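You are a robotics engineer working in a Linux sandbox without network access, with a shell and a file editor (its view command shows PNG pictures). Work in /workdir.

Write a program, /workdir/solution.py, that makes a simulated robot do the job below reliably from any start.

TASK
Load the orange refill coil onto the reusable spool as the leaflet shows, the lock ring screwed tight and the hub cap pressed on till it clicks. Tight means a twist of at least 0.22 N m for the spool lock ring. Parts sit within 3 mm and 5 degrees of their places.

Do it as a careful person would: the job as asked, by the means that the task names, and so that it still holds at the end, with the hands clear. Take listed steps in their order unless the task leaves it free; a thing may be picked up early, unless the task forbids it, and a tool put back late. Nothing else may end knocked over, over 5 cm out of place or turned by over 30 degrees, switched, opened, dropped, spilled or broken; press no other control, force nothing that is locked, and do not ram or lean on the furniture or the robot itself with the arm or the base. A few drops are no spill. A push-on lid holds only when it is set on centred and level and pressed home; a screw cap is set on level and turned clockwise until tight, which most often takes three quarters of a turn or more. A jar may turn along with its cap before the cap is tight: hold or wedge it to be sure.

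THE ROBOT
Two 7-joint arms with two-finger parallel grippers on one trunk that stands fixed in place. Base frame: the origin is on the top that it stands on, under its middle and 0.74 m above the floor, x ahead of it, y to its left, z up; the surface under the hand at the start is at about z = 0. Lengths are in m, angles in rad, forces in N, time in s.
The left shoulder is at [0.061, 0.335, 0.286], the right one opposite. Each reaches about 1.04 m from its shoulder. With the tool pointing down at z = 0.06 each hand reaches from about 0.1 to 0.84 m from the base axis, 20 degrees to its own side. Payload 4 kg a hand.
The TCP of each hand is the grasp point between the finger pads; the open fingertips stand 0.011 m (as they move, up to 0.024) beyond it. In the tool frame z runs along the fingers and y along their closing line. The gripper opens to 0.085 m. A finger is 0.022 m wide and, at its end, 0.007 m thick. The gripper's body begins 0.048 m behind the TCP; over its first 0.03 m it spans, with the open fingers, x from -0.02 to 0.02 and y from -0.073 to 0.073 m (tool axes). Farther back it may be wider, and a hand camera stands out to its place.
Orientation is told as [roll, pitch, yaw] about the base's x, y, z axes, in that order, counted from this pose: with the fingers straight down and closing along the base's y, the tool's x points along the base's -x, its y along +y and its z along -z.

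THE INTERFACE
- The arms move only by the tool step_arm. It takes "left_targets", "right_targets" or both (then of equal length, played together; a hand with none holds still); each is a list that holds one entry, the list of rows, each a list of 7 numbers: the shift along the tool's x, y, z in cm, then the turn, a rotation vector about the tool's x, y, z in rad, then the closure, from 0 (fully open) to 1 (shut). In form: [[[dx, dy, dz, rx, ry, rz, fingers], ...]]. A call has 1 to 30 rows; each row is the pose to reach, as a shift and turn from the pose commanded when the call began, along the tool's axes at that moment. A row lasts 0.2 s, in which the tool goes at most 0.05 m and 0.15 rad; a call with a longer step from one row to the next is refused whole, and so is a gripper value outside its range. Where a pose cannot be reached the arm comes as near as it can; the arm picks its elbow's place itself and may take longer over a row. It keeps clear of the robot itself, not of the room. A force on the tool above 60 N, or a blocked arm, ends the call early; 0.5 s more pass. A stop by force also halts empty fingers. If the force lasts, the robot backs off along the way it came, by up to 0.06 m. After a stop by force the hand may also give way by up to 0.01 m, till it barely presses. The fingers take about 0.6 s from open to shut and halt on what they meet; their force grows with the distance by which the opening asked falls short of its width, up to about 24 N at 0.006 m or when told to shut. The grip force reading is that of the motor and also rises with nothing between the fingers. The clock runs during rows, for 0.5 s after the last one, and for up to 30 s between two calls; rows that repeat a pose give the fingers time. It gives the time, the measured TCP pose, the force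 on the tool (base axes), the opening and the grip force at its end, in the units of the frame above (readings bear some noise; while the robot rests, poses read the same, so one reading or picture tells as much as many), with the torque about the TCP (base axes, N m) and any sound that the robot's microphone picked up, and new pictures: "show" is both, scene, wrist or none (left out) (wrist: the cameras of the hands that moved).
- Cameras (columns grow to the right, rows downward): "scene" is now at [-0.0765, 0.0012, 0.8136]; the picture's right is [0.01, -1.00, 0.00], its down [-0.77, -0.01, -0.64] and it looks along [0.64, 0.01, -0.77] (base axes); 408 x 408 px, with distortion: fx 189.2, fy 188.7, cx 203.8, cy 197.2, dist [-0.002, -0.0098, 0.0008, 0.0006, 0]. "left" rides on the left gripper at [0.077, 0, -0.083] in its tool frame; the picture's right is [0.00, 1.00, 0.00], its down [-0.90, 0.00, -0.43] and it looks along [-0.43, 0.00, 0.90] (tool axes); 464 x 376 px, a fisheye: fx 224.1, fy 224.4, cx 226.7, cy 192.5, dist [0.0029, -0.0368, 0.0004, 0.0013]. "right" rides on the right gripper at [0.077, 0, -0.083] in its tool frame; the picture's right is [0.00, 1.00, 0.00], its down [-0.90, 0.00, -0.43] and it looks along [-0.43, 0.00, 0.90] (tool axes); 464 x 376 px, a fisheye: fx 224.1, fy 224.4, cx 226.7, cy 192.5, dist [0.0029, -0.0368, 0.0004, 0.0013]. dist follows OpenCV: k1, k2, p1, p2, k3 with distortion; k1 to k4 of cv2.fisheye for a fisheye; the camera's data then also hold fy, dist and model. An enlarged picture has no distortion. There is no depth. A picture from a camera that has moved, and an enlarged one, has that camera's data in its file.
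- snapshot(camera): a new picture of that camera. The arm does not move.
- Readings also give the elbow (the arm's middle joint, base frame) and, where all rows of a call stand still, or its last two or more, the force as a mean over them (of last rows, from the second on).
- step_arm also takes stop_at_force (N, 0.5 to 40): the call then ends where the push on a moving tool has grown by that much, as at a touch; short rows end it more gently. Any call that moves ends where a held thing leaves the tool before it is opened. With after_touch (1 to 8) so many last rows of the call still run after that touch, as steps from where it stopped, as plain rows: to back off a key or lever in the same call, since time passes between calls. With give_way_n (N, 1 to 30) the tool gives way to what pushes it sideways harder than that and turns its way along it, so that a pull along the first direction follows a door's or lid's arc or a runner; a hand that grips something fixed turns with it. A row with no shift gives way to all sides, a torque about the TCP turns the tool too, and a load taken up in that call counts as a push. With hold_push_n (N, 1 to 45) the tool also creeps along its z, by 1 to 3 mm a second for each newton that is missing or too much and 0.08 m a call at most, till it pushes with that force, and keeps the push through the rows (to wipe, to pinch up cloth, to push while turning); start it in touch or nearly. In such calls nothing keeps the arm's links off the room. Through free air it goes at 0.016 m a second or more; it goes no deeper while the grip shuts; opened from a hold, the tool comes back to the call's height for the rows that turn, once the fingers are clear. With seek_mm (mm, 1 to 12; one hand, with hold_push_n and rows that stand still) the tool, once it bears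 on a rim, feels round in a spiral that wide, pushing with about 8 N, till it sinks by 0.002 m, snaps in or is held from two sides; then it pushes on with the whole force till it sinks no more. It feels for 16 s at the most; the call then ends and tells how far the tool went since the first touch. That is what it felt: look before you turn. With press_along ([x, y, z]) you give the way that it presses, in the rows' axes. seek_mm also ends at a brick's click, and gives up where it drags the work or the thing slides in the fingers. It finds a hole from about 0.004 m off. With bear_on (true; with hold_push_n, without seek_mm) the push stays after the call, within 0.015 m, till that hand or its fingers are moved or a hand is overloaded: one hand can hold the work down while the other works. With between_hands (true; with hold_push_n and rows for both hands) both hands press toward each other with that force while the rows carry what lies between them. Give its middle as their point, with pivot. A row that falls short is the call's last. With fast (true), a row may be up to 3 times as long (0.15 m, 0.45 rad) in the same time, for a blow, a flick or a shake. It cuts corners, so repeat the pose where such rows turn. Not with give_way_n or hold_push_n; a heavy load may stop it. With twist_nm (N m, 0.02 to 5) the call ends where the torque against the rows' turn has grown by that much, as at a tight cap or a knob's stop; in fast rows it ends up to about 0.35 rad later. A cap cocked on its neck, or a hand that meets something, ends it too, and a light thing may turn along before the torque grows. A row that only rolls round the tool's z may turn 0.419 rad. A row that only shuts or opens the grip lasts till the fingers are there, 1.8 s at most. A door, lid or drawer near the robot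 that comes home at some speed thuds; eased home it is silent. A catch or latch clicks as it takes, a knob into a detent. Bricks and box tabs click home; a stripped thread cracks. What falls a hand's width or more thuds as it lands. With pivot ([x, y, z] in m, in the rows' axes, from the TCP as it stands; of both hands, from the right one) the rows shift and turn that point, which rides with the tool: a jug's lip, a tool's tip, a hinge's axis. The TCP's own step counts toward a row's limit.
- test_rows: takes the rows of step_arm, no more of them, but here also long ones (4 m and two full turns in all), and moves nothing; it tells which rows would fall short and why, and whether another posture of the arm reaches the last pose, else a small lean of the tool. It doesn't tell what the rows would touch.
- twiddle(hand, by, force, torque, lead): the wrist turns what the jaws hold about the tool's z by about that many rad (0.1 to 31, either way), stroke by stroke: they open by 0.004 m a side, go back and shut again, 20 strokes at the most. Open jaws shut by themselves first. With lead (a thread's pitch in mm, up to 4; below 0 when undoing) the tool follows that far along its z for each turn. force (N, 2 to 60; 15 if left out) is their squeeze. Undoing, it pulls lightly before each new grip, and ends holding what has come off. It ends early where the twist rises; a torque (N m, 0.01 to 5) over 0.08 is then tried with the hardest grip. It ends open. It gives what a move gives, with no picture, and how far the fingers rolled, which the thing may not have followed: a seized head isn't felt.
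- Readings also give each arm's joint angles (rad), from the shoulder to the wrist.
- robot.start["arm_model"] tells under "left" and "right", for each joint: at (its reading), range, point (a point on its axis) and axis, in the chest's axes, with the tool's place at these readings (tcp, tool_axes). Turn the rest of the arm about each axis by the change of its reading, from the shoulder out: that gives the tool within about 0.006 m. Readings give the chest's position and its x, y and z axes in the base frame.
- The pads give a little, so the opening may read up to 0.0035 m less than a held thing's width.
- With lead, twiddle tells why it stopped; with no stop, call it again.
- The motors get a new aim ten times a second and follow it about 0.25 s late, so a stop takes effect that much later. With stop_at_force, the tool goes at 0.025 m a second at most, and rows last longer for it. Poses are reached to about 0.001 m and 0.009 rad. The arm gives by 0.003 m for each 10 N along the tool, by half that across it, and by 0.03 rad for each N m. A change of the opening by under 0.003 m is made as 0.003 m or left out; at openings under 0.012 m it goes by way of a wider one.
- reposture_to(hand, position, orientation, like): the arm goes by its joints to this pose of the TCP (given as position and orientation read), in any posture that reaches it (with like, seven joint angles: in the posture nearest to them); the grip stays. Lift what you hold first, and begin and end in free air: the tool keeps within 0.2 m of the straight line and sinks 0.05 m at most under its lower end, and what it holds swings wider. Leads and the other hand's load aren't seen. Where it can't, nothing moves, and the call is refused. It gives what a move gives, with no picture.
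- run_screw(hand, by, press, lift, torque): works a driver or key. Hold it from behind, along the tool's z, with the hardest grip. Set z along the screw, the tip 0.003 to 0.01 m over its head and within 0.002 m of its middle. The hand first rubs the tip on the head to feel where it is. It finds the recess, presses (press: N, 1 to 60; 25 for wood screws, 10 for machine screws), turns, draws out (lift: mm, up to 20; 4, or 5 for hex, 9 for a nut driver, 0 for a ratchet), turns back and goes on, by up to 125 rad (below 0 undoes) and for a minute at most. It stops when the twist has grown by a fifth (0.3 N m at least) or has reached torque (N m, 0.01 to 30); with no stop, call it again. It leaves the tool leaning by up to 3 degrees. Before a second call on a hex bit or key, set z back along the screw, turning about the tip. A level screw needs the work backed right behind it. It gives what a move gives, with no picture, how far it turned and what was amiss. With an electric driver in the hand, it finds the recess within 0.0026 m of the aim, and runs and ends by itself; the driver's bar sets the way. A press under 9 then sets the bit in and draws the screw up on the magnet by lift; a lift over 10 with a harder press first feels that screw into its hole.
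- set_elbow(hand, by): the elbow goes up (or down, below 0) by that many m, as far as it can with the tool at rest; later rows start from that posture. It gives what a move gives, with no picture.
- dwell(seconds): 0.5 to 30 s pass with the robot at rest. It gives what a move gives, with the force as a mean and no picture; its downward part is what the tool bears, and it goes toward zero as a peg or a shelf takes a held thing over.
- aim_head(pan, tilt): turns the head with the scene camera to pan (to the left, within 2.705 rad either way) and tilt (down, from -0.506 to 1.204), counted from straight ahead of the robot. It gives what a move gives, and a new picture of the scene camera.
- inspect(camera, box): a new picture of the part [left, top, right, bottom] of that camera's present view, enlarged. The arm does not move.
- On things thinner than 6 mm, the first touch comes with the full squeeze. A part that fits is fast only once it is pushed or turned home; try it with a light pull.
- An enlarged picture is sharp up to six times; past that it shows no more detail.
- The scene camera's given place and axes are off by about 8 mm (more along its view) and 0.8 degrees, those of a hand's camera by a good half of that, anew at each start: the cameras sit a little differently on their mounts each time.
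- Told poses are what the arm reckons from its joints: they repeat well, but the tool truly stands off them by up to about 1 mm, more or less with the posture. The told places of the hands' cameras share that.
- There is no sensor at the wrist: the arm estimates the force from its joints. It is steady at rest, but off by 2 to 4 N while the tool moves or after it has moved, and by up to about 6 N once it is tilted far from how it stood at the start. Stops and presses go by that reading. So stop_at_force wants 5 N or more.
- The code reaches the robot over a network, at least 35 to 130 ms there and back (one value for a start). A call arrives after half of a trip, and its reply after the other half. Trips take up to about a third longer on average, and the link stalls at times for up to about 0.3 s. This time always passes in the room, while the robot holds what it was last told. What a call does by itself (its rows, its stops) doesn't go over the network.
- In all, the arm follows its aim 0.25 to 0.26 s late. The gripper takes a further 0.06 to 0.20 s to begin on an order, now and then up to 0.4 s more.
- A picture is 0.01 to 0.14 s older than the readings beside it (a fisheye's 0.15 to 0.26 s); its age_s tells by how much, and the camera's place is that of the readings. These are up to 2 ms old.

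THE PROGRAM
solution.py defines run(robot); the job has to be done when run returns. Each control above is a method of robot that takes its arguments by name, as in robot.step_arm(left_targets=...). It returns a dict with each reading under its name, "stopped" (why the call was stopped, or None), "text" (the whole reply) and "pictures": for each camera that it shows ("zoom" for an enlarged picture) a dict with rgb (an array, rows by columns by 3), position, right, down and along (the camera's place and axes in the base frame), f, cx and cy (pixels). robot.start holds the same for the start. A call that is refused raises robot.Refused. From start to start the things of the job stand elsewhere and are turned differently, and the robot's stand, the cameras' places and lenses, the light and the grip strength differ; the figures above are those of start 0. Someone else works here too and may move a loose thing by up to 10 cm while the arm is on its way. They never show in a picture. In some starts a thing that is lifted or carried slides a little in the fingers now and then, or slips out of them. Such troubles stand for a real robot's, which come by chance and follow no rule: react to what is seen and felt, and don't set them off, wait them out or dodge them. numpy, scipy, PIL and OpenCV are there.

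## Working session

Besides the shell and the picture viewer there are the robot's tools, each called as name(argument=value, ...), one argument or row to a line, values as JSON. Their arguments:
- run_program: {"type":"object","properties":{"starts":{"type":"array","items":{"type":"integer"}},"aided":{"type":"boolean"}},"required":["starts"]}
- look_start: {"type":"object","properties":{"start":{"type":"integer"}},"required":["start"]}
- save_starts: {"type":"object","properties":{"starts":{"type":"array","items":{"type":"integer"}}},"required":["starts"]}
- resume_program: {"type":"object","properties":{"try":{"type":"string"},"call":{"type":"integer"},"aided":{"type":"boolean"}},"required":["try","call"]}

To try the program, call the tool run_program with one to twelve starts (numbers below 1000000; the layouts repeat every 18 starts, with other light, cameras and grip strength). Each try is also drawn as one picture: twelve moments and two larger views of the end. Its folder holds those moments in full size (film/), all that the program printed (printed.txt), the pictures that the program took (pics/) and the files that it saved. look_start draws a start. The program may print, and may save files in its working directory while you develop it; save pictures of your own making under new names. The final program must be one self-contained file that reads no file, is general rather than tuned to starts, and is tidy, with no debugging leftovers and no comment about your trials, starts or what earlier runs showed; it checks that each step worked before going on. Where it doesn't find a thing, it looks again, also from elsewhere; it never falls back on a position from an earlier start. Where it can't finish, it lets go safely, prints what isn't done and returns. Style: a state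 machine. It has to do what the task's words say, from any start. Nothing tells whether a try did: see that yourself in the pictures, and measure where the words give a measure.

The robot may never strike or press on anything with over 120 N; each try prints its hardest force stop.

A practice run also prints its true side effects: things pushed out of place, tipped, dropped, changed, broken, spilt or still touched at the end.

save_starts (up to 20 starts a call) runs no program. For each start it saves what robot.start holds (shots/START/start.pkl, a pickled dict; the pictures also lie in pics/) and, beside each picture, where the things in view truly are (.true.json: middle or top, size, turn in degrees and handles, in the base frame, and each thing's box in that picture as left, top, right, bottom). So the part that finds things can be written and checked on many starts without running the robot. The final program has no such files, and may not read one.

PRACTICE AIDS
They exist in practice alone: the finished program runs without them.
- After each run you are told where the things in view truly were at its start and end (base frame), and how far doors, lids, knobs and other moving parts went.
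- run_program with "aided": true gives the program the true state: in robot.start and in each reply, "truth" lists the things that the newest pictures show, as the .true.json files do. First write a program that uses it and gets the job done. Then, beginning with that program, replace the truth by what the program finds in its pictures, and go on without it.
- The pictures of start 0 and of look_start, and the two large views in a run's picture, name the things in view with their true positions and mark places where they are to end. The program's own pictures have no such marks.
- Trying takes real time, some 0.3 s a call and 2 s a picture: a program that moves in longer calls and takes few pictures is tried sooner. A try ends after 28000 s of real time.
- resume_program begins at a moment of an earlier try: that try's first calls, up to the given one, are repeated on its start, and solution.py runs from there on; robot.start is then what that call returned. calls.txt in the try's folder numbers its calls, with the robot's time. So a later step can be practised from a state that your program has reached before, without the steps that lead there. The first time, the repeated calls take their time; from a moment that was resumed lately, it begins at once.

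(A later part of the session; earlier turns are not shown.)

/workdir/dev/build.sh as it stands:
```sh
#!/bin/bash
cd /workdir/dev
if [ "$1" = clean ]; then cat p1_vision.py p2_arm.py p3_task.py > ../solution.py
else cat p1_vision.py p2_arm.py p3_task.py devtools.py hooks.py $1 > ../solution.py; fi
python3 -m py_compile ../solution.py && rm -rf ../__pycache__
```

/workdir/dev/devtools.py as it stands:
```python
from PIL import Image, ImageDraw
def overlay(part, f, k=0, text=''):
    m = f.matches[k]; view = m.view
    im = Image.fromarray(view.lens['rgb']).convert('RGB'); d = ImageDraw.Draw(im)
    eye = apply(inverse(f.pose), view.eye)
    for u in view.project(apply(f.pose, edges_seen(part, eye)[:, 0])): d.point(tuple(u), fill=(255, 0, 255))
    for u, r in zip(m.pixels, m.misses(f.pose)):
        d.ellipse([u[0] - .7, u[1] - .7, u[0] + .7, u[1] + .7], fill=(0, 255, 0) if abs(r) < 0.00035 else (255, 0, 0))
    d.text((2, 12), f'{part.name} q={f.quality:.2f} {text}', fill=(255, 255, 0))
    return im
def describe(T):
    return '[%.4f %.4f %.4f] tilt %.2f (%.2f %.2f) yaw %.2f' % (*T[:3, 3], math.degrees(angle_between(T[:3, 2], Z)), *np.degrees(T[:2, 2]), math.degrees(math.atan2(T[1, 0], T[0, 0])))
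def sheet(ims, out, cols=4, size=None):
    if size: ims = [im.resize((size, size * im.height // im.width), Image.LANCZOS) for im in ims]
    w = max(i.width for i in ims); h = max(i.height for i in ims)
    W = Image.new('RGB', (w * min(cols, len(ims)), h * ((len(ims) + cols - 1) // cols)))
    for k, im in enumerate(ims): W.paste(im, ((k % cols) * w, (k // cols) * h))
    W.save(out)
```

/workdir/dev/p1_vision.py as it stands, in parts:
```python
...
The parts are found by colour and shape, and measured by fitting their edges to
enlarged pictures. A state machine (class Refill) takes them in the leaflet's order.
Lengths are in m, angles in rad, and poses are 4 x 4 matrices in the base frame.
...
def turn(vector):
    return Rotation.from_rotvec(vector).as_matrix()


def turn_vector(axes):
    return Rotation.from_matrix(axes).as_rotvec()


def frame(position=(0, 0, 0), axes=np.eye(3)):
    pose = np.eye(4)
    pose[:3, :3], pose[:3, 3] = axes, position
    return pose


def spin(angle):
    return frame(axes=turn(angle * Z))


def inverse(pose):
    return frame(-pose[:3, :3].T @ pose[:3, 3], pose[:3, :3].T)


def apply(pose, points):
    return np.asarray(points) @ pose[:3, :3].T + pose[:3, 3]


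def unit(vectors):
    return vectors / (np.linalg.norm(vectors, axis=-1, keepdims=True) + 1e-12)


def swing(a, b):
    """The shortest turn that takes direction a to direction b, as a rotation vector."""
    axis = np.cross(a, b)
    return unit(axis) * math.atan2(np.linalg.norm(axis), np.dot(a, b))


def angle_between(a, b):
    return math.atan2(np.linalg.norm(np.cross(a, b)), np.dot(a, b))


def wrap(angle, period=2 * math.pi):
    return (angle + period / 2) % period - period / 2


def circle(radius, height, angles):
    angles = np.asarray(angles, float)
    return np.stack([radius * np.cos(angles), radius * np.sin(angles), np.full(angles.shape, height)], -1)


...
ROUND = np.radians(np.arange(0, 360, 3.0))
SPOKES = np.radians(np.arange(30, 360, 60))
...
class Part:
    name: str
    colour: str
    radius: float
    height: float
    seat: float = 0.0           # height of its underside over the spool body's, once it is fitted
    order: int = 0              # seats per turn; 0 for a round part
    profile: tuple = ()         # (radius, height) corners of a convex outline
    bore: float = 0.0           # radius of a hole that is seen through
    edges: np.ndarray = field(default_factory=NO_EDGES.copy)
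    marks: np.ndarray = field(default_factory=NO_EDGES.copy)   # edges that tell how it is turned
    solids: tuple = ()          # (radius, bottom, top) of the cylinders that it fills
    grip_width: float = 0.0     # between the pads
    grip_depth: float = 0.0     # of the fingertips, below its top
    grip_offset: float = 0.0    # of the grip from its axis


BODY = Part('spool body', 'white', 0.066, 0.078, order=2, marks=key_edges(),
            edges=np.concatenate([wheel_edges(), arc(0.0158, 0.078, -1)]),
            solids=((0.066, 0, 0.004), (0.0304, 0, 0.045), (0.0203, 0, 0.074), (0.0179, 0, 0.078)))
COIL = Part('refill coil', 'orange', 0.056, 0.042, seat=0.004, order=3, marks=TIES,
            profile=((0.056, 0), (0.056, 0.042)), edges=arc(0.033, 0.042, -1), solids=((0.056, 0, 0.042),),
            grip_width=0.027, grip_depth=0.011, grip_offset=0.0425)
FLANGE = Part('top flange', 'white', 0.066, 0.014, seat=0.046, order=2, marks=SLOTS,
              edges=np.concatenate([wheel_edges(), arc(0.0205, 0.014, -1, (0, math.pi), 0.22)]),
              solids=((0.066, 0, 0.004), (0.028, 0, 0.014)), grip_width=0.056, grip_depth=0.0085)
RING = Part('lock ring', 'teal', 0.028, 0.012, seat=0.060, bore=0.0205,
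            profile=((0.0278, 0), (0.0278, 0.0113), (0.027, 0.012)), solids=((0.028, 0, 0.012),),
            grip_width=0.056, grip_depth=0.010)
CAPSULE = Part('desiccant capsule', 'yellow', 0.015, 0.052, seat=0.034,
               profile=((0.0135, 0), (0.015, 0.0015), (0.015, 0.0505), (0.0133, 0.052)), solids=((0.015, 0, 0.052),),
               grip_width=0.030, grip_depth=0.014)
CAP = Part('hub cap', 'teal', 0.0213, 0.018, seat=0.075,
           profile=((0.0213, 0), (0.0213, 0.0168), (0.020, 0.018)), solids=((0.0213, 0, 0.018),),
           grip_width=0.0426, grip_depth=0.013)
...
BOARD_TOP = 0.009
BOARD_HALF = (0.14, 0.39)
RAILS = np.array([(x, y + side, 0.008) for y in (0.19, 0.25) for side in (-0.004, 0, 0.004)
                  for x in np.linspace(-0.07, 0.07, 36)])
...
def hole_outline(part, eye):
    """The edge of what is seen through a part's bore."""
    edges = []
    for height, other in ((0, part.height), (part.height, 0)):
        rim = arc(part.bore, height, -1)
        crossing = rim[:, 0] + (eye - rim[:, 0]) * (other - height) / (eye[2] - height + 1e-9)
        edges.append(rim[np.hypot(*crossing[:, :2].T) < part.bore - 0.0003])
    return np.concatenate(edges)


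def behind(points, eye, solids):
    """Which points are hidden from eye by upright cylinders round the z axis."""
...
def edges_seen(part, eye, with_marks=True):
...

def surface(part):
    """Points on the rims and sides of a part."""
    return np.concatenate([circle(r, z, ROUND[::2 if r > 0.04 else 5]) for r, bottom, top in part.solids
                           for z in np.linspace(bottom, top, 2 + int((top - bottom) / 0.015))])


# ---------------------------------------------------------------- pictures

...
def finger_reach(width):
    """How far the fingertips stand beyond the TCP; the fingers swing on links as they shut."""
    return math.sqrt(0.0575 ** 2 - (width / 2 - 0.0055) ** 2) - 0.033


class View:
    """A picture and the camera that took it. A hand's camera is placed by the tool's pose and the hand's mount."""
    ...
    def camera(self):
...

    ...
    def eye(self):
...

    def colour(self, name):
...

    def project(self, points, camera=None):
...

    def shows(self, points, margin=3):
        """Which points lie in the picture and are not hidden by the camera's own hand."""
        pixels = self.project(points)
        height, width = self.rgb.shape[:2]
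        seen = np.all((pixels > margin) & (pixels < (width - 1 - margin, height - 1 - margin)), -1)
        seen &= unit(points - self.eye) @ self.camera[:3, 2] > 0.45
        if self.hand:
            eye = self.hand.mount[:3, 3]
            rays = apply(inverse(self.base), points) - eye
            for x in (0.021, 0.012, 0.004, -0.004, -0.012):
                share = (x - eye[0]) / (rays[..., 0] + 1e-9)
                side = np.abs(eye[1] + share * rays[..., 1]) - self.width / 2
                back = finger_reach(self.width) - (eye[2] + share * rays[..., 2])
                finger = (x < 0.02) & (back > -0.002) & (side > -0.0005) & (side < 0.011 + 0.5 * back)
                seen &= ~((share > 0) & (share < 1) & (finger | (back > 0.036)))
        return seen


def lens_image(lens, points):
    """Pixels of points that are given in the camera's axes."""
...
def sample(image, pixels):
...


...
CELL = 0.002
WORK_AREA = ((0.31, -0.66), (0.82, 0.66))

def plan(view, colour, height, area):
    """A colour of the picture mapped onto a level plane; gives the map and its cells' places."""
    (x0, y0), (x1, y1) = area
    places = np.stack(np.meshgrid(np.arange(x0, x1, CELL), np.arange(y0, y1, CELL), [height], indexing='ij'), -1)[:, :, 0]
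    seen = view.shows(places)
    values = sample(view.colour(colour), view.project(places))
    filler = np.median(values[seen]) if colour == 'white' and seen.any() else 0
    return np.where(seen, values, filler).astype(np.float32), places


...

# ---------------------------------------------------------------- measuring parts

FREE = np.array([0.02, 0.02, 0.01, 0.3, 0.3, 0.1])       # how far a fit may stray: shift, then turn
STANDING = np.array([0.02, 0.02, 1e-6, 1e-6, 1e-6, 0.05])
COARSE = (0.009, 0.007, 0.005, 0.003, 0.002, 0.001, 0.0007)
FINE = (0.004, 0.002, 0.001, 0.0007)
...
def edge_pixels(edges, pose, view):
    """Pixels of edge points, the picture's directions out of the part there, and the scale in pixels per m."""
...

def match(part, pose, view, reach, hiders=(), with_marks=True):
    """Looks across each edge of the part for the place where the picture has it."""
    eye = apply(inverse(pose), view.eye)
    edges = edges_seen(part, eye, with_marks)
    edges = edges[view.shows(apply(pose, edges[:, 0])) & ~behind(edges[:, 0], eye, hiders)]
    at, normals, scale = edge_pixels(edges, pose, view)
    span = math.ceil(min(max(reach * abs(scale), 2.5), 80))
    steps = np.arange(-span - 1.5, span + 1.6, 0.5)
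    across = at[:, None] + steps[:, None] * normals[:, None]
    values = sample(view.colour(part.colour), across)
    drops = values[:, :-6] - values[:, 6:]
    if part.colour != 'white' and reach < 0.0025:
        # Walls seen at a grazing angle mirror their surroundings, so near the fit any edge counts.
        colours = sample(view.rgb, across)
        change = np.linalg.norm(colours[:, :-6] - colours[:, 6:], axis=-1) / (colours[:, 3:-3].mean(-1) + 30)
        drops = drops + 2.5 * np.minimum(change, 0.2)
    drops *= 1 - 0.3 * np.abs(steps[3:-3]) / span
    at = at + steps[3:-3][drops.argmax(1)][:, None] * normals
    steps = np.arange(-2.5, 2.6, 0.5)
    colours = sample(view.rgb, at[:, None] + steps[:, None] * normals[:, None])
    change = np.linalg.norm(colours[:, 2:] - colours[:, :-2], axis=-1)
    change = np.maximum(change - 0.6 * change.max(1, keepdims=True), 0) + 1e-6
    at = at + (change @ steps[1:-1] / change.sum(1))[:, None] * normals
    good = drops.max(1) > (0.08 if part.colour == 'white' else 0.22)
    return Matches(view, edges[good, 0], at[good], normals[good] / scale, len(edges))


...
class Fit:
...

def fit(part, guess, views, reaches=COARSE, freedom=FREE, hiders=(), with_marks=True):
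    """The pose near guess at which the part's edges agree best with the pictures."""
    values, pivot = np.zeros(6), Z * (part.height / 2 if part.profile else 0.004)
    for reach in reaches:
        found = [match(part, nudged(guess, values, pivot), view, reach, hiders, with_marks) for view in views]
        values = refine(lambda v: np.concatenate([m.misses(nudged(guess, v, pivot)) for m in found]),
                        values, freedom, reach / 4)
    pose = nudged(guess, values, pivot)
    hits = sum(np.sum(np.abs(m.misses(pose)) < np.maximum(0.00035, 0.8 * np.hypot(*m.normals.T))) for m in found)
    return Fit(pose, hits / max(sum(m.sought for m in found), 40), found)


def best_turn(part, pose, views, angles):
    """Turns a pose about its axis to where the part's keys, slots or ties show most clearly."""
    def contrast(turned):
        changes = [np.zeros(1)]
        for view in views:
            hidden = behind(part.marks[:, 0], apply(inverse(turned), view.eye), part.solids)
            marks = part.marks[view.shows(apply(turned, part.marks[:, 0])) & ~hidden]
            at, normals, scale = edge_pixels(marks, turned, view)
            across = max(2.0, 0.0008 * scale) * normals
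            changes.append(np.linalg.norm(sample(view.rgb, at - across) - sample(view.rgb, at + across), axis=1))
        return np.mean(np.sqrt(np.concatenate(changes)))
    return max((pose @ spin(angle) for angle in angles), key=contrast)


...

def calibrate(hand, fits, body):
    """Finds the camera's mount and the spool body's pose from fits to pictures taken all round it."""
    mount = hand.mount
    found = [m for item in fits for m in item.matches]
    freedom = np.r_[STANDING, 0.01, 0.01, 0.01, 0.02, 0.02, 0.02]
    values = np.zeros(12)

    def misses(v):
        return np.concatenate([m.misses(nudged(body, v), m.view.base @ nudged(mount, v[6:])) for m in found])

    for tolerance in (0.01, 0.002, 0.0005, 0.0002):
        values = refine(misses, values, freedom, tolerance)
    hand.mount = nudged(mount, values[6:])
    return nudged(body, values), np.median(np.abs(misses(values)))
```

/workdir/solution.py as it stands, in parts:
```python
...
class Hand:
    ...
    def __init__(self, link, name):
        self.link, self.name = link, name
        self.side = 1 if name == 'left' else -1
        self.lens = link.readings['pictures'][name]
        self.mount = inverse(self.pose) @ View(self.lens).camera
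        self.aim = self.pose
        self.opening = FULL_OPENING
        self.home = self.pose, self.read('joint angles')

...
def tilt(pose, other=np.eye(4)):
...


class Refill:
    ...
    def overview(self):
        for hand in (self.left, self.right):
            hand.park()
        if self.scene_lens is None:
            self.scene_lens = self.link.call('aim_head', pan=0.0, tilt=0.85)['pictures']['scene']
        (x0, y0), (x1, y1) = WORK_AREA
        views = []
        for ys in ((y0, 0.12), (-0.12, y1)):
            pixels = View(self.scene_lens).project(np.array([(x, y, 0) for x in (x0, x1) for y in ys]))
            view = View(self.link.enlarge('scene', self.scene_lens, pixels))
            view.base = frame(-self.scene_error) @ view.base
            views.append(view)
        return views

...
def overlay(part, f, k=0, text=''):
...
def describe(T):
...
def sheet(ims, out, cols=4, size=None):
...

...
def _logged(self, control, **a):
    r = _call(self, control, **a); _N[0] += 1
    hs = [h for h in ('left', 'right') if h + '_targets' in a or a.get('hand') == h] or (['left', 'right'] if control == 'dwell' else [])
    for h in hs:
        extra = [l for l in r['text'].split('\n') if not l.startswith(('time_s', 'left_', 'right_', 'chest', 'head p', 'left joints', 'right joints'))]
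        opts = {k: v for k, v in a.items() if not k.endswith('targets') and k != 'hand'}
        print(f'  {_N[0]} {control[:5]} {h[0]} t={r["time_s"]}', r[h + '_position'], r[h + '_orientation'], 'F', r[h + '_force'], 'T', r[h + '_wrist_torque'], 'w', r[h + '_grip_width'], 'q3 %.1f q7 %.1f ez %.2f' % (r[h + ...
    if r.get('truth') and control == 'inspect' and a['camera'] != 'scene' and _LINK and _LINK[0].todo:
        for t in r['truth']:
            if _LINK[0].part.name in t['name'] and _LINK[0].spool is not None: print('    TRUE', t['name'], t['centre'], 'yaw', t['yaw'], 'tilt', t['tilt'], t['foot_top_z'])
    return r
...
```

View /workdir/pics/m.png

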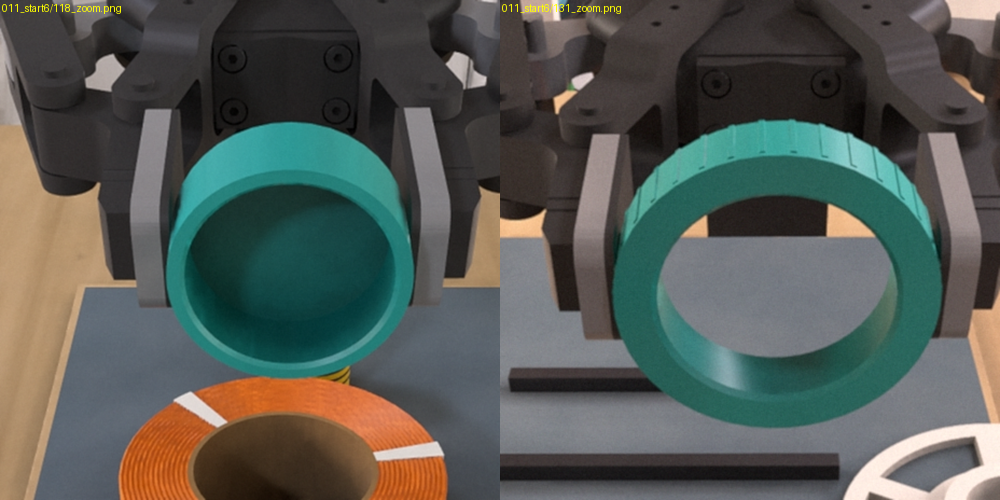

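```bash
cd /workdir/dev; cp p1_vision.py old_p1.py; cp p2_arm.py old_p2.py; cp p3_task.py old_p3.py; python3 - <<'E'
s=open('p1_vision.py').read()
def rep(a,b,n=1):
    global s
    assert s.count(a)>=1,a
    s=s.replace(a,b)
def between(a,b,new):
    global s
    i=s.index(a); j=s.index(b,i)
    s=s[:i]+new+s[j:]

rep('''def wrap(angle, period=2 * math.pi):''','''def tilt(pose):
    return angle_between(pose[:3, 2], Z)


def apart(a, b):
    """The distance between two points, seen from above."""
    return np.linalg.norm(np.asarray(a)[..., :2] - np.asarray(b)[..., :2], axis=-1)


def around(point, reach):
    return (point[0] - reach, point[1] - reach), (point[0] + reach, point[1] + reach)


def leanings(step, most):
    """Turns that lean the z axis every way by up to most, about step apart."""
    return [turn(lean * circle(1, 0, bearing)) for lean in np.arange(0, most + step / 2, step)
            for bearing in np.linspace(0, 2 * math.pi, 1 + round(2 * math.pi * math.sin(lean) / step), endpoint=False)]


def wrap(angle, period=2 * math.pi):''')

rep('''    grip_offset: float = 0.0    # of the grip from its axis
''','''    grip_offset: float = 0.0    # of the grip from its axis
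    ends_alike: bool = False    # either end may go up

    def middle(self, pose):
        return apply(pose, Z * self.height / 2)

    def centred(self, middle, axes=np.eye(3)):
        return frame(middle, axes) @ frame(-Z * self.height / 2)

    def turned_over(self, pose):
        return pose @ frame(Z * self.height, turn(math.pi * X))
''')
rep("grip_width=0.027, grip_depth=0.011, grip_offset=0.0425)","grip_width=0.027, grip_depth=0.011, grip_offset=0.0425, ends_alike=True)")
rep("grip_width=0.030, grip_depth=0.014)","grip_width=0.030, grip_depth=0.012, ends_alike=True)")
rep("'white', 0.066, 0.014, seat=0.046,","'white', 0.066, 0.014, seat=0.0465,")
rep("'teal', 0.028, 0.012, seat=0.060,","'teal', 0.028, 0.012, seat=0.0605,")
rep("profile=((0.0278, 0), (0.0278, 0.0113), (0.027, 0.012))","profile=((0.028, 0), (0.028, 0.0113), (0.027, 0.012))")
rep("(0.0135, 0), (0.015, 0.0015), (0.015, 0.0505), (0.0133, 0.052)","(0.0134, 0), (0.015, 0.0015), (0.015, 0.0505), (0.0134, 0.052)")

between('def surface(part):','# ---------------------------------------------------------------- pictures','''def surface(solids):
    """Points on the rims and sides of cylinders."""
    return np.concatenate([circle(r, z, ROUND[::2 if r > 0.04 else 4]) for r, bottom, top in solids
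                           for z in np.linspace(bottom, top, 2 + int((top - bottom) / 0.015))])


@dataclass
class Stack:
    """Cylinders round one axis that may hide what the camera looks for."""
    pose: np.ndarray
    solids: list

    def hides(self, points, eye):
        to_stack = inverse(self.pose)
        return behind(apply(to_stack, points).reshape(-1, 3), apply(to_stack, eye), self.solids).reshape(points.shape[:-1])


NOTHING = Stack(np.eye(4), [])


''')

rep('''            rays = apply(inverse(self.base), points) - eye
''','''            local, tips = apply(inverse(self.base), points), finger_reach(self.width)
            rays = local - eye
            seen &= ~((np.abs(np.abs(local[..., 1]) - self.width / 2) < 0.003)       # in the shade of a pad
                      & (np.abs(local[..., 0]) < 0.015) & (local[..., 2] < tips + 0.003))
''')
rep("back = finger_reach(self.width) - (eye[2]","back = tips - (eye[2]")

between('def plan(view, colour, height, area):','# ---------------------------------------------------------------- measuring parts','''def plan(view, colour, plane, area):
    """A colour of the picture mapped onto an area of a pose's x-y plane; gives the map and its cells' places."""
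    (x0, y0), (x1, y1) = area
    cells = np.meshgrid(np.arange(x0, x1, CELL), np.arange(y0, y1, CELL), [0.0], indexing='ij')
    places = apply(plane, np.stack(cells, -1)[:, :, 0])
    seen = view.shows(places)
    values = sample(view.colour(colour), view.project(places))
    filler = np.median(values[seen]) if colour == 'white' and seen.any() else 0
    return np.where(seen, values, filler).astype(np.float32), places


def find_blobs(view, part, area, ignored=NOTHING):
    """Scores and upright poses for the patches that have a part's colour and about its size."""
    values, places = plan(view, part.colour, frame(Z * (BOARD_TOP + part.height / 2)), area)
    mask = ((values > 0.5) & ~ignored.hides(places, view.eye)).astype(np.uint8)
    mask = cv2.morphologyEx(mask, cv2.MORPH_CLOSE, np.ones((6, 6) if part is COIL else (2, 2)))
    found = []
    for contour in cv2.findContours(mask, cv2.RETR_EXTERNAL, cv2.CHAIN_APPROX_NONE)[0]:
        patch = cv2.fillConvexPoly(np.zeros_like(mask), cv2.convexHull(contour), 1) > 0
        middle = places[patch].mean(0)
        ray = view.eye - middle
        expected = math.pi * part.radius ** 2 + 2 * part.radius * part.height * np.hypot(*ray[:2]) / ray[2]
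        size = patch.sum() * CELL ** 2 / expected
        if 0.2 < size < 4:
            hollow = mask[apart(places, middle) < 0.008].mean() < 0.5
            found.append((1 - abs(math.log(size)) - (hollow != (part in (COIL, RING))), part.centred(middle)))
    return found


WHEEL_REACH = 0.074
WHEEL_TURNS = np.radians(np.arange(-30, 30, 5))


def wheel_patterns():
    """The ring-shaped window in which a wheel is compared with the picture, and its looks there at each turn."""
    half = round(WHEEL_REACH / CELL)
    x, y = np.mgrid[-half:half + 1, -half:half + 1] * CELL
    radius, bearing = np.hypot(x, y), np.arctan2(y, x)
    window = (radius > 0.04) & (radius < WHEEL_REACH)
    patterns = []
    for angle in WHEEL_TURNS:
        spoke = np.abs(radius * np.sin(wrap(bearing - angle - SPOKES[0], math.pi / 3))) < 0.005
        pattern = cv2.GaussianBlur(((radius < 0.066) & ((radius > 0.058) | spoke)).astype(np.float32), (0, 0), 1.0)
        pattern = np.where(window, pattern - pattern[window].mean(), 0).astype(np.float32)
        patterns.append(pattern / np.linalg.norm(pattern))
    return window.astype(np.float32), patterns


WHEEL_WINDOW, WHEEL_PATTERNS = wheel_patterns()


def find_wheels(view, area, plane=frame(Z * (BOARD_TOP + 0.006))):
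    """Scores and poses of the white six-spoked wheels whose faces lie in a plane."""
    values, places = plan(view, 'white', plane, (np.subtract(area[0], WHEEL_REACH), np.add(area[1], WHEEL_REACH)))
    scores = np.array([cv2.matchTemplate(values, pattern, cv2.TM_CCORR) for pattern in WHEEL_PATTERNS])
    count, half = WHEEL_WINDOW.sum(), len(WHEEL_WINDOW) // 2
    spread = cv2.matchTemplate(values ** 2, WHEEL_WINDOW, cv2.TM_CCORR) \\
        - cv2.matchTemplate(values, WHEEL_WINDOW, cv2.TM_CCORR) ** 2 / count
    best = scores.max(0) / np.sqrt(np.maximum(spread, 0) + 0.004 * count)
    found = []
    while best.max() > 0.35 and len(found) < 4:
        row, column = np.unravel_index(best.argmax(), best.shape)
        face = frame(places[row + half, column + half], plane[:3, :3]) @ spin(WHEEL_TURNS[scores[:, row, column].argmax()])
        found.append((best.max(), face @ frame(-0.004 * Z)))
        cv2.circle(best, (int(column), int(row)), round(0.06 / CELL), 0, -1)
    return found


def find_leaning_wheels(view, point):
    """Scores and poses of wheels near a point, at any lean and height."""
    found = []
    for axes in leanings(0.26, 1.05):
        reach = 0.045 + 0.05 * math.sin(tilt(axes))
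        for offset in np.arange(-reach, reach + 0.001, 0.015):
            found += find_wheels(view, around((0, 0), 0.09), frame((*point[:2], 0.058), axes) @ frame(offset * Z))[:1]
    return [(score, pose) for score, pose in found if -0.012 < apply(pose, surface(FLANGE.solids))[:, 2].min() < 0.1]


def ranked(found):
    return [pose for _, pose in sorted(found, key=lambda item: -item[0])]


def crossing(eyes, points):
    """The point nearest to the rays from eyes through points."""
    across = [np.eye(3) - np.outer(ray, ray) for ray in unit(np.subtract(points, eyes))]
    return np.linalg.solve(sum(across), sum(matrix @ eye for matrix, eye in zip(across, eyes)))


''')
rep('''        crossing = rim[:, 0] + (eye''','''        passing = rim[:, 0] + (eye''')
rep("np.hypot(*crossing[:, :2].T)","np.hypot(*passing[:, :2].T)")
rep('''def match(part, pose, view, reach, hiders=(), with_marks=True):''','''def match(part, pose, view, reach, hider, with_marks):''')
rep('''    eye = apply(inverse(pose), view.eye)
    edges = edges_seen(part, eye, with_marks)
    edges = edges[view.shows(apply(pose, edges[:, 0])) & ~behind(edges[:, 0], eye, hiders)]
''','''    edges = edges_seen(part, apply(inverse(pose), view.eye), with_marks)
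    points = apply(pose, edges[:, 0])
    edges = edges[view.shows(points) & ~hider.hides(points, view.eye)]
''')
rep("freedom=FREE, hiders=(), with_marks=True","freedom=FREE, hider=NOTHING, with_marks=True")
rep("view, reach, hiders, with_marks) for view","view, reach, hider, with_marks) for view")
rep('''STANDING = np.array([0.02, 0.02, 1e-6, 1e-6, 1e-6, 0.05])
''','''UNTILTED = np.array([0.02, 0.02, 0.01, 1e-6, 1e-6, 0.05])
STANDING = np.array([0.02, 0.02, 1e-6, 1e-6, 1e-6, 0.05])
''')
between('def best_turn(','def calibrate(','''def contrast(part, edges, pose, views):
    """How much the colour changes across those of a part's edges that the pictures show."""
    changes = [np.zeros(1)]
    for view in views:
        hidden = behind(edges[:, 0], apply(inverse(pose), view.eye), part.solids)
        at, normals, scale = edge_pixels(edges[view.shows(apply(pose, edges[:, 0])) & ~hidden], pose, view)
        across = max(2.0, 0.0008 * scale) * normals
        changes.append(np.linalg.norm(sample(view.rgb, at - across) - sample(view.rgb, at + across), axis=1))
    return np.mean(np.sqrt(np.concatenate(changes)))


def best_turn(part, pose, views, angles):
    """Turns a pose about its axis to where the part's keys, slots or ties show most clearly."""
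    return max((pose @ spin(angle) for angle in angles), key=lambda turned: contrast(part, part.marks, turned, views))


def best_fit(part, guesses, views, hider=NOTHING):
    """The best fit of a part whose pose is near one of the guesses, whichever way it is turned about its axis."""
    fits = []
    for guess in guesses:
        fits.append(fit(part, guess, views, hider=hider, with_marks=False))
        if fits[-1].quality > 0.85:
            break
    pose = max(fits, key=lambda found: found.quality).pose
    if part.ends_alike and pose[2, 2] < 0:
        pose = part.turned_over(pose)
    if part.order:
        pose = best_turn(part, pose, views, np.radians(np.arange(0, 120, 1.0) if part is COIL else (0, 60, 120)))
    return fit(part, pose, views, FINE, hider=hider)


''')
open('p1_vision.py','w').write(s)
E
cat > p2_arm.py <<'E'


# ---------------------------------------------------------------- the arms

FULL_OPENING = 0.085
POINTING_DOWN = np.diag([-1.0, 1.0, -1.0])
WRIST_MIDDLE = 2.5      # yaw of the left hand with its last joint mid-range; the right one is its mirror image
WRIST_SPAN = 2.2        # how far either way from there the hand is asked to turn
TRAVEL_HEIGHT = 0.17
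ROWS_PER_CALL = 21


class Setback(Exception):
    """A step did not go as it should."""


class Link:
    """Calls the robot and keeps its latest readings and the text of its latest reply."""

    def __init__(self, robot):
        self.robot = robot
        self.readings = robot.start
        self.text = ''

    def call(self, control, **arguments):
        try:
            reply = getattr(self.robot, control)(**arguments)
        except self.robot.Refused as refusal:
            raise Setback(f'{control} was refused: {refusal}') from refusal
        if 'left_position' in reply:
            self.readings = reply
        self.text = reply['text'].lower()
        return reply

    def enlarge(self, camera, lens, pixels):
        """An enlarged picture of the square round some pixels."""
        height, width = lens['rgb'].shape[:2]
        half = np.clip(np.ptp(pixels, axis=0).max() / 2, 20, height / 2 - 1)
        middle = np.clip((pixels.min(0) + pixels.max(0)) / 2, half, (width - half, height - half))
        box = [int(v) for v in np.r_[middle - half, middle + half]]
        return self.call('inspect', camera=camera, box=box)['pictures']['zoom']


class Hand:
    """One arm with its gripper and camera."""

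    def __init__(self, link, name):
        self.link, self.name = link, name
        self.side = 1 if name == 'left' else -1
        self.lens = link.readings['pictures'][name]
        self.mount = inverse(self.pose) @ View(self.lens).camera
        self.aim = self.pose                # the pose last commanded
        self.opening = FULL_OPENING         # the opening last commanded
        self.held_width = None              # of what the fingers hold

    def read(self, what):
        return self.link.readings[f'{self.name}_{what}']

    @property
    def pose(self):
        axes = Rotation.from_euler('xyz', self.read('orientation')).as_matrix() @ POINTING_DOWN
        return frame(self.read('position'), axes)

    @property
    def width(self):
        return self.read('grip_width')

    @property
    def lag(self):
        """How far the hand stands above its aim, as it does when it bears on something."""
        return self.pose[2, 3] - self.aim[2, 3]

    def upright(self, position, twist=0.0):
        """A pose with the fingers straight down; twist is counted from the middle of the wrist's range."""
        return frame(position, turn((self.side * WRIST_MIDDLE + twist) * Z) @ POINTING_DOWN)

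    def twist_and_lean(self, pose):
        lean = swing(-Z, pose[:3, 2])
        level = turn(-lean) @ pose[:3, :3] @ POINTING_DOWN
        return wrap(math.atan2(level[1, 0], level[0, 0]) - self.side * WRIST_MIDDLE), lean

    def twist(self, pose=None):
        return self.twist_and_lean(self.aim if pose is None else pose)[0]

    def path(self, goals, step):
        """Poses on the straight ways through goals. The wrist turns through the middle of its range, not past its ends."""
        poses = []
        for start, goal in zip([self.aim, *goals], goals):
            (twist0, lean0), (twist1, lean1) = self.twist_and_lean(start), self.twist_and_lean(goal)
            shift = goal[:3, 3] - start[:3, 3]
            turning = abs(twist1 - twist0) + np.linalg.norm(lean1 - lean0)
            count = math.ceil(max(np.linalg.norm(shift) / step, turning / 0.14) - 1e-6)
            poses += [frame(start[:3, 3] + s * shift, turn(lean0 + s * (lean1 - lean0))
                            @ self.upright((0, 0, 0), twist0 + s * (twist1 - twist0))[:3, :3])
                      for s in np.linspace(0, 1, count + 1)[1:]]
        return poses + [goals[-1]]

    def targets(self, poses):
        closure = float(np.clip(1 - self.opening / FULL_OPENING, 0, 1))
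        steps = [inverse(self.aim) @ pose for pose in poses]
        return {f'{self.name}_targets': [[[*map(float, 100 * step[:3, 3]), *map(float, turn_vector(step[:3, :3])), closure]
                                          for step in steps]]}

    def play(self, poses, **options):
        """Sends the hand through poses. Tells whether it got to the last one without a stop."""
        for first in range(0, len(poses), ROWS_PER_CALL):
            stretch = poses[first:first + ROWS_PER_CALL]
            reply = self.link.call('step_arm', **self.targets(stretch), **options)
            stopped = reply['stopped'] or f'{self.name} hand out of reach' in self.link.text
            self.aim = self.pose if stopped else stretch[-1]
            if self.held_width and self.width < self.held_width - 0.005:
                self.held_width = None
                raise Setback('it slipped out of the fingers')
            if stopped:
                return False
        return True

    def glide(self, *goals, step=0.035, **options):
        return self.play(self.path(goals, step), **options)

    def go(self, *goals, step=0.035, within=0.004):
        """Moves through free air to the last goal, and corrects what it misses it by."""
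        if not self.glide(*goals, step=step):
            raise Setback(f'the {self.name} hand did not get where it was sent')
        for _ in range(2):
            miss = inverse(goals[-1]) @ self.pose
            if np.linalg.norm(miss[:3, 3]) + 0.04 * np.linalg.norm(turn_vector(miss[:3, :3])) < within:
                break
            self.aim = self.pose
            self.glide(goals[-1])

    def way_to(self, goal, height=TRAVEL_HEIGHT):
        """Up, across and down to goal."""
        return [raised(pose, max(0, height - pose[2, 3])) for pose in (self.aim, goal)] + [goal]

    def travel(self, goal, **options):
        self.go(*self.way_to(goal), **options)

    def reaches(self, goals):
        poses = self.path(goals, 0.05)
        self.link.call('test_rows', **self.targets(poses[::-1][::len(poses) // 20 + 1][::-1]))
        return 'every row is in reach' in self.link.text

    def set_opening(self, opening):
        self.opening = min(opening, FULL_OPENING)
        self.play([self.aim] * 2)

    def grasp(self, width):
        self.set_opening(0.0)
        if abs(self.width - width) > 0.004:
            raise Setback('the fingers did not close on it as they should')
        self.held_width = self.width

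    def let_go(self, room=0.012):
        """Stops bearing down, and opens by room."""
        self.glide(raised(self.aim, max(0, self.lag)), step=0.01)
        self.held_width = None
        self.set_opening(self.width + room)

    def withdraw(self):
        """Draws the fingers back along their length, and rises."""
        back = self.aim @ frame(-0.03 * Z)
        self.go(back, raised(back, max(0, TRAVEL_HEIGHT - back[2, 3])), step=0.02)

    def park(self):
        place = np.array([0.42, self.side * 0.44, 0.30])
        self.opening = FULL_OPENING
        if np.linalg.norm(self.aim[:3, 3] - place) > 0.01:
            self.go(*self.way_to(self.upright(place, np.clip(self.twist(), -1.2, 1.2)), 0.2), step=0.045)

    def wide_view(self):
        return View(self.link.call('snapshot', camera=self.name)['pictures'][self.name], self)

    def close_view(self, points):
        """An enlarged picture that takes in the given points."""
        pixels = lens_image(self.lens, apply(inverse(self.pose @ self.mount), points))
        return View(self.link.enlarge(self.name, self.lens, pixels), self)


def raised(pose, height):
    return frame(height * Z) @ pose


def hand_points(opening):
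    """Points on the outside of the fingers, the gripper's body, the camera and the wrist, in the tool's frame."""
    tip = finger_reach(opening)
    finger = [(0, 0), (0.008, 0), (0.010, 0.010), (0.020, 0.022), (0.027, 0.036), (0.033, 0.048)]
    points = [(x, side * (opening / 2 + out), tip - back)
              for x in (-0.011, 0, 0.011) for side in (-1, 1) for out, back in finger]
    points += [(x, y, -0.048) for x in (-0.02, 0.02) for y in np.linspace(-0.073, 0.073, 9)]
    points += [(x, y, -0.068) for x in (0.055, 0.08, 0.105) for y in (-0.025, 0, 0.025)]
    return np.concatenate([points] + [circle(0.048, z, ROUND[::15]) for z in np.arange(-0.11, -0.34, -0.04)])
E
cat > p3_task.py <<'E'


# ---------------------------------------------------------------- the job

TRIES = 7               # setbacks borne for one part
PITCH = 0.0025          # of the lock ring's thread
TWIST = 0.35            # N m to which the lock ring is tightened; it has to be 0.22 at least
HARDEST_PRESS = 52      # N
SWEEP = [np.array((x, y, 0)) for y in (0.2, 0.45, -0.2, -0.45) for x in (0.48, 0.68)]


class Refill:
    """The job as a state machine: each state is a method that returns the next one, or raises Setback."""

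    def __init__(self, robot):
        self.link = Link(robot)
        self.left, self.right = Hand(self.link, 'left'), Hand(self.link, 'right')
        self.hand = self.right
        self.scene_lens = None
        self.scene_error = np.zeros(3)
        self.spool = self.board = None      # poses
        self.todo = list(STEPS)
        self.setbacks = 0                   # with the present part
        self.spots = []                     # where it is still to be looked for
        self.clutter = []                   # (part, pose) of what lies about
        self.place = self.views = None      # its pose, and the pictures that gave it
        self.grip = None                    # its pose in the hand
        self.seat = None                    # its pose on the spool
        self.fast = False                   # whether it was felt to be tight, or heard to click

    def run(self):
        state = self.find_spool
        while state:
            try:
                state = state()
            except Setback as setback:
                self.setbacks += 1
                print(f'{self.part.name if self.todo else "at the end"}: {setback}')
                state = self.recover if self.setbacks < TRIES + 3 and self.todo else self.report

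    @property
    def part(self):
        return self.todo[0]

    def stack(self, with_body=True):
        """The spool with the parts that are fitted so far."""
        solids = [(radius, bottom + part.seat, top + part.seat)
                  for part in STEPS if part not in self.todo for radius, bottom, top in part.solids]
        return Stack(self.spool, solids + list(BODY.solids if with_body else ()))

    # ------------------------------------------------------------ looking

    def overview(self):
        """Two pictures of the table from the head, with the arms out of the way."""
        for hand in (self.hand, self.left, self.right):
            hand.park()
        if self.scene_lens is None:
            self.scene_lens = self.link.call('aim_head', pan=0.0, tilt=0.85)['pictures']['scene']
        (x0, y0), (x1, y1) = WORK_AREA
        views = []
        for ys in ((y0, 0.12), (-0.12, y1)):
            pixels = View(self.scene_lens).project(np.array([(x, y, 0) for x in (x0, x1) for y in ys]))
            view = View(self.link.enlarge('scene', self.scene_lens, pixels))
            view.base = frame(-self.scene_error) @ view.base
            views.append(view)
        return views

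    def find_spool(self):
        """Finds the spool body, and with it how each hand's camera sits on its mount."""
        views = self.overview()
        wheels = [pose[:3, 3] for pose in ranked(found for view in views for found in find_wheels(view, WORK_AREA))]
        sweep = [np.array((0.52, y, BOARD_TOP)) for y in (0, 0.15, -0.15)]
        for spot in sorted(wheels[:3], key=lambda middle: abs(middle[1])) + sweep:
            self.hand = self.left
            body = self.calibrate(spot)
            if body is not None:
                break
        else:
            raise Setback('the spool body is not to be seen')
        self.left.park()
        self.hand = self.right
        body = self.calibrate(body[:3, 3])
        if body is None:
            raise Setback('the right hand does not see the spool body')
        seen = [middle for middle in wheels if apart(middle, body[:3, 3]) < 0.04]
        if seen:
            self.scene_error = self.scene_error + (seen[0] - body[:3, 3]) * (1, 1, 0)
        self.board = min((body, body @ spin(math.pi)), key=lambda board: self.brightness(views, apply(board, RAILS)))
        self.spool, self.setbacks = body, 0
        return self.find_part

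    def brightness(self, views, points):
        """Of the darkest strip near some points in pictures from the head."""
        view = max(views, key=lambda view: view.shows(points).sum())
        return min(sample(view.rgb, view.project(points + side * Y)).mean() for side in np.arange(-0.03, 0.03, 0.003))

    def calibrate(self, middle):
        """The pose of the spool body if it stands near middle, from pictures that the hand takes all round it."""
        hand, fits = self.hand, []
        for twist, aside in ((-1.6, 0), (0, 0), (1.6, 0), (0.8, 0.06)):
            over = hand.upright((*middle[:2], 0.15), hand.side * twist) @ frame(-aside * X)
            hand.go(over) if fits else hand.travel(over)
            wheels = [] if fits else ranked(find_wheels(hand.wide_view(), around(middle, 0.09)))
            middle = min((pose[:3, 3] for pose in wheels), key=lambda point: apart(point, middle), default=middle)
            view = hand.close_view(middle + circle(0.078, 0.02, ROUND))
            wheels = ranked(find_wheels(view, around(middle, 0.04)))
            if not wheels:
                return None
            heading = (fits[0].pose if fits else wheels[0])[:3, 0]
            found = fit(BODY, max((wheels[0] @ spin(a) for a in SPOKES - SPOKES[0]), key=lambda g: g[:3, 0] @ heading), [view])
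            if not found.good or not fits and best_fit(FLANGE, wheels[:1], [view]).quality > found.quality:
                return None
            fits.append(found)
            middle = found.pose[:3, 3]
        body, miss = calibrate(hand, fits, frame((*middle[:2], BOARD_TOP)) @ spin(math.atan2(heading[1], heading[0])))
        views = [found.matches[0].view for found in fits]
        return best_turn(BODY, body, views, np.radians([-60, 0, 60])) if miss < 0.0005 else None

    def sightings(self, views, part, area):
        """Rough poses of what may be a part, the likeliest first. The leaflet's drawings do not count."""
        if part is FLANGE:
            found = [item for view in views for item in find_wheels(view, area)]
        else:
            ring = [(RING.radius + 0.003, RING.seat - 0.003, RING.seat + RING.height + 0.003)]
            ignored = Stack(self.spool, ring if part is CAP and RING not in self.todo else [])
            found = [item for view in views for item in find_blobs(view, part, area, ignored)]
        poses = []
        for pose in ranked(found):
            if self.into_leaflet(pose[:3, 3]) < -0.01 and all(apart(pose[:3, 3], other[:3, 3]) > 0.03 for other in poses):
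                poses.append(pose)
        return poses

    def note_clutter(self, views, area):
        """Brings the list of loose parts up to date within an area."""
        def inside(pose):
            return np.all(pose[:2, 3] > area[0]) and np.all(pose[:2, 3] < area[1])
        self.clutter = [(part, pose) for part, pose in self.clutter if part in self.todo[1:] and not inside(pose)]
        self.clutter += [(part, pose) for part in self.todo[1:] for pose in self.sightings(views, part, area)[:2]
                         if apart(pose[:3, 3], self.spool[:3, 3]) > 0.05]

    def find_part(self):
        """Lists where to look for the next part: where the head sees it, on the spool, then all over the table."""
        views = self.overview()
        self.note_clutter(views, WORK_AREA)
        spots = [pose[:3, 3] for pose in self.sightings(views, self.part, WORK_AREA)[:3]]
        self.spots = spots + [self.spool[:3, 3]] + SWEEP
        return self.measure_part

    def look_down(self, point, twist):
        near_spool = apart(point, self.spool[:3, 3]) < 0.13
        self.hand.opening = FULL_OPENING
        self.hand.travel(self.hand.upright((*point[:2], TRAVEL_HEIGHT + 0.03 * near_spool), twist))

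    def other_twist(self):
        """A twist from which the hand's camera looks from another side."""
        twist = self.hand.twist()
        return twist - math.copysign(1.4, twist)

    def guesses_near(self, view, point):
        """Rough poses of the part near a point."""
        poses = self.sightings([view], self.part, around(point, 0.13))
        poses.sort(key=lambda pose: apart(pose[:3, 3], point))
        if apart(point, self.spool[:3, 3]) > 0.16:
            return poses[:1]
        if self.part is FLANGE:
            return ranked(find_leaning_wheels(view, point))[:8] + poses[:1]
        return poses[:1]

    def measure_part(self):
        """Looks at the next spot from two sides, and fits the part to the pictures."""
        if not self.spots:
            raise Setback('it is not to be seen')
        part, spot = self.part, self.spots.pop(0)
        hand = self.left if spot[1] > self.spool[1, 3] + 0.02 else self.right
        if hand is not self.hand:
            self.hand.park()
            self.hand = hand
        views, guesses = [], []
        while len(views) < 2:
            self.look_down(spot, self.other_twist() if views else np.clip(hand.twist(), -1.2, 1.2))
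            wide = hand.wide_view()
            guesses.append(self.guesses_near(wide, spot))
            if not guesses[-1]:
                return self.measure_part
            self.note_clutter([wide], around(spot, 0.15))
            views.append(hand.close_view(part.middle(guesses[-1][0]) + 1.5 * (surface(part.solids) - Z * part.height / 2)))
            spot = guesses[-1][0][:3, 3]
        if part is FLANGE:
            guesses = guesses[0] + guesses[1]
        else:
            middle = crossing([view.eye for view in views], [part.middle(poses[0]) for poses in guesses])
            guesses = [part.centred(middle, axes) for axes in leanings(0.52, math.pi / 2)]
        found = best_fit(part, guesses, views, self.stack())
        if not found.good:
            return self.measure_part
        self.place, self.views = found.pose, views
        return self.check if self.on_its_way_home(found.pose) else self.pick

    def on_its_way_home(self, pose):
        """Whether the part is on the spool so that it need not be taken off again."""
        off = inverse(self.nearest_seat(pose)) @ pose
        most = {RING: 0.010, CAPSULE: 0.03, CAP: 0.007}.get(self.part, 0.0025)
        return np.hypot(*off[:2, 3]) < 0.003 and tilt(off) < 0.087 and -0.004 < off[2, 3] < most

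    def seats(self):
        count = self.part.order or 36
        return [self.spool @ frame(self.part.seat * Z) @ spin(2 * math.pi * k / count) for k in range(count)]

    def nearest_seat(self, pose):
        return max(self.seats(), key=lambda seat: seat[:3, 0] @ pose[:3, 0])

    def survey(self):
        """Looks at the spool from two sides, and finds where it stands now."""
        views = []
        for twist in (np.clip(self.hand.twist(), -1.6, 1.6), self.other_twist()):
            self.look_down(self.spool[:3, 3], twist)
            views.append(self.hand.close_view(apply(self.spool, surface([(0.072, 0, 0.07)]))))
        hider = self.stack(with_body=False)
        hider.solids += [(r, bottom + self.part.seat, top + self.part.seat) for r, bottom, top in self.part.solids]
        level = frame((*self.spool[:2, 3], BOARD_TOP), turn(swing(self.spool[:3, 2], Z)) @ self.spool[:3, :3])
        found = fit(BODY, level, views, FINE, STANDING, hider)
        if found.quality < 0.8:
            found = max(found, fit(BODY, self.spool, views, hider=hider), key=lambda item: item.quality)
        if found.good:
            self.spool = found.pose
        return views

    # ------------------------------------------------------------ keeping clear

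    def into_leaflet(self, points):
        """How far points reach into the room of the leaflet's stand, which leans back from the board's near edge."""
        x, y, z = np.moveaxis(points, -1, 0)
        return np.minimum(np.minimum(self.board[0, 3] - 0.16 - 0.2 * z - x, 0.3 - np.abs(y)), 0.28 - z)

    def obstacles(self, middle, reach):
        """Points on the spool, the rails and the other loose parts within reach of middle."""
        points = [apply(self.spool, surface(self.stack().solids)), apply(self.board, RAILS)]
        points += [apply(pose, surface(part.solids)) for part, pose in self.clutter
                   if apart(pose[:3, 3], self.part.middle(self.place)) > 0.025]
        points = np.concatenate(points)
        return points[apart(points, middle) < reach]

    def ground(self, points):
        on_board = np.all(np.abs(apply(inverse(self.board), points)[..., :2]) < np.add(BOARD_HALF, 0.002), -1)
        return BOARD_TOP * on_board

    def crowding(self, points, obstacles):
        """A cost that grows as points come near the obstacles, the board, the table or the leaflet."""
        low = points[points[:, 2] < obstacles[:, 2].max(initial=0) + 0.02]
        gaps = low[:, None] - obstacles
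        room = math.sqrt(np.min(gaps[..., 0] ** 2 + gaps[..., 1] ** 2 + np.maximum(gaps[..., 2], 0) ** 2, initial=1))
        above = np.min(points[:, 2] - self.ground(points))
        return (1000 * max(0, 0.004 - room) + 30 * max(0, 0.02 - room) + 1000 * max(0, 0.0015 - above)
                + 200 * max(0, self.into_leaflet(points).max() + 0.01))

    def strain(self, tool):
        """A cost for poses that the wrist takes badly."""
        twist, lean = self.hand.twist_and_lean(tool)
        return 0.05 * abs(twist - self.hand.twist()) + 20 * max(0, abs(twist) - WRIST_SPAN) + 1.5 * lean @ lean

    def best_reachable(self, options, what):
        """The cheapest of some (cost, tool pose, ...) that the arm can take."""
        options = sorted(options, key=lambda option: option[0])
        tried = []
        for option in options:
            tool = option[1]
            if all(np.linalg.norm(turn_vector(tool[:3, :3].T @ other[:3, :3])) > 0.2 for other in tried):
                if self.hand.reaches(self.hand.way_to(tool @ frame(-0.04 * Z)) + [tool]):
                    return option
                tried.append(tool)
            if len(tried) > 30:
                break
        raise Setback(f'the arm finds no way to {what}')

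    # ------------------------------------------------------------ taking and carrying

    def grips(self, pose):
        """Costs and tool poses, in the part's frame, of the ways to take it.

        A part is taken along its axis. One that leans far or lies on its side may be
        taken aslant; it is then stood upright and taken again.
        """
        part, reach = self.part, finger_reach(self.part.grip_width)
        level = math.atan2(pose[2, 1], pose[2, 0])
        for side in (-1, 1) if part.grip_offset else (0,):
            for angle in level + np.radians(np.arange(0, 360, 10)):
                on_slot = 3 * max(0, abs(math.sin(angle)) - 0.7) * (part is FLANGE)
                for share in (1, 0.7):
                    height = part.height - share * part.grip_depth + reach
                    yield on_slot + 2 * (1 - share), spin(angle) @ frame((0, side * part.grip_offset, height), POINTING_DOWN)
            if tilt(pose) > 0.25 and part in (RING, CAPSULE, CAP):
                for angle in (level, level + math.pi):
                    for slant in np.radians([a for a in range(-90, 91, 10) if a]):
                        for beyond in (0.008, 0.004):
                            pads = spin(angle) @ frame(Z * max(part.height / 2, part.height - 0.014), turn(slant * Y))
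                            yield 2 + 1.5 * slant ** 2 - 100 * beyond, pads @ frame((reach - beyond) * Z, POINTING_DOWN)

    def choose_grip(self):
        part = self.part
        obstacles = self.obstacles(self.place[:3, 3], 0.3)
        closed, opened = hand_points(part.grip_width), hand_points(part.grip_width + 0.010)
        outside = np.concatenate([closed, opened, opened - 0.02 * Z])
        options = []
        for pose in (self.place, part.turned_over(self.place))[:1 + part.ends_alike]:
            for cost, grip in self.grips(pose):
                tool = pose @ grip
                if tool[2, 2] < -0.45:
                    options.append((cost + self.strain(tool) + self.crowding(apply(tool, outside), obstacles), tool, pose))
        _, tool, self.place = self.best_reachable(options, 'take it')
        return inverse(self.place) @ tool

    def pick(self):
        """Comes close, looks once more, and takes the part."""
        part, hand = self.part, self.hand
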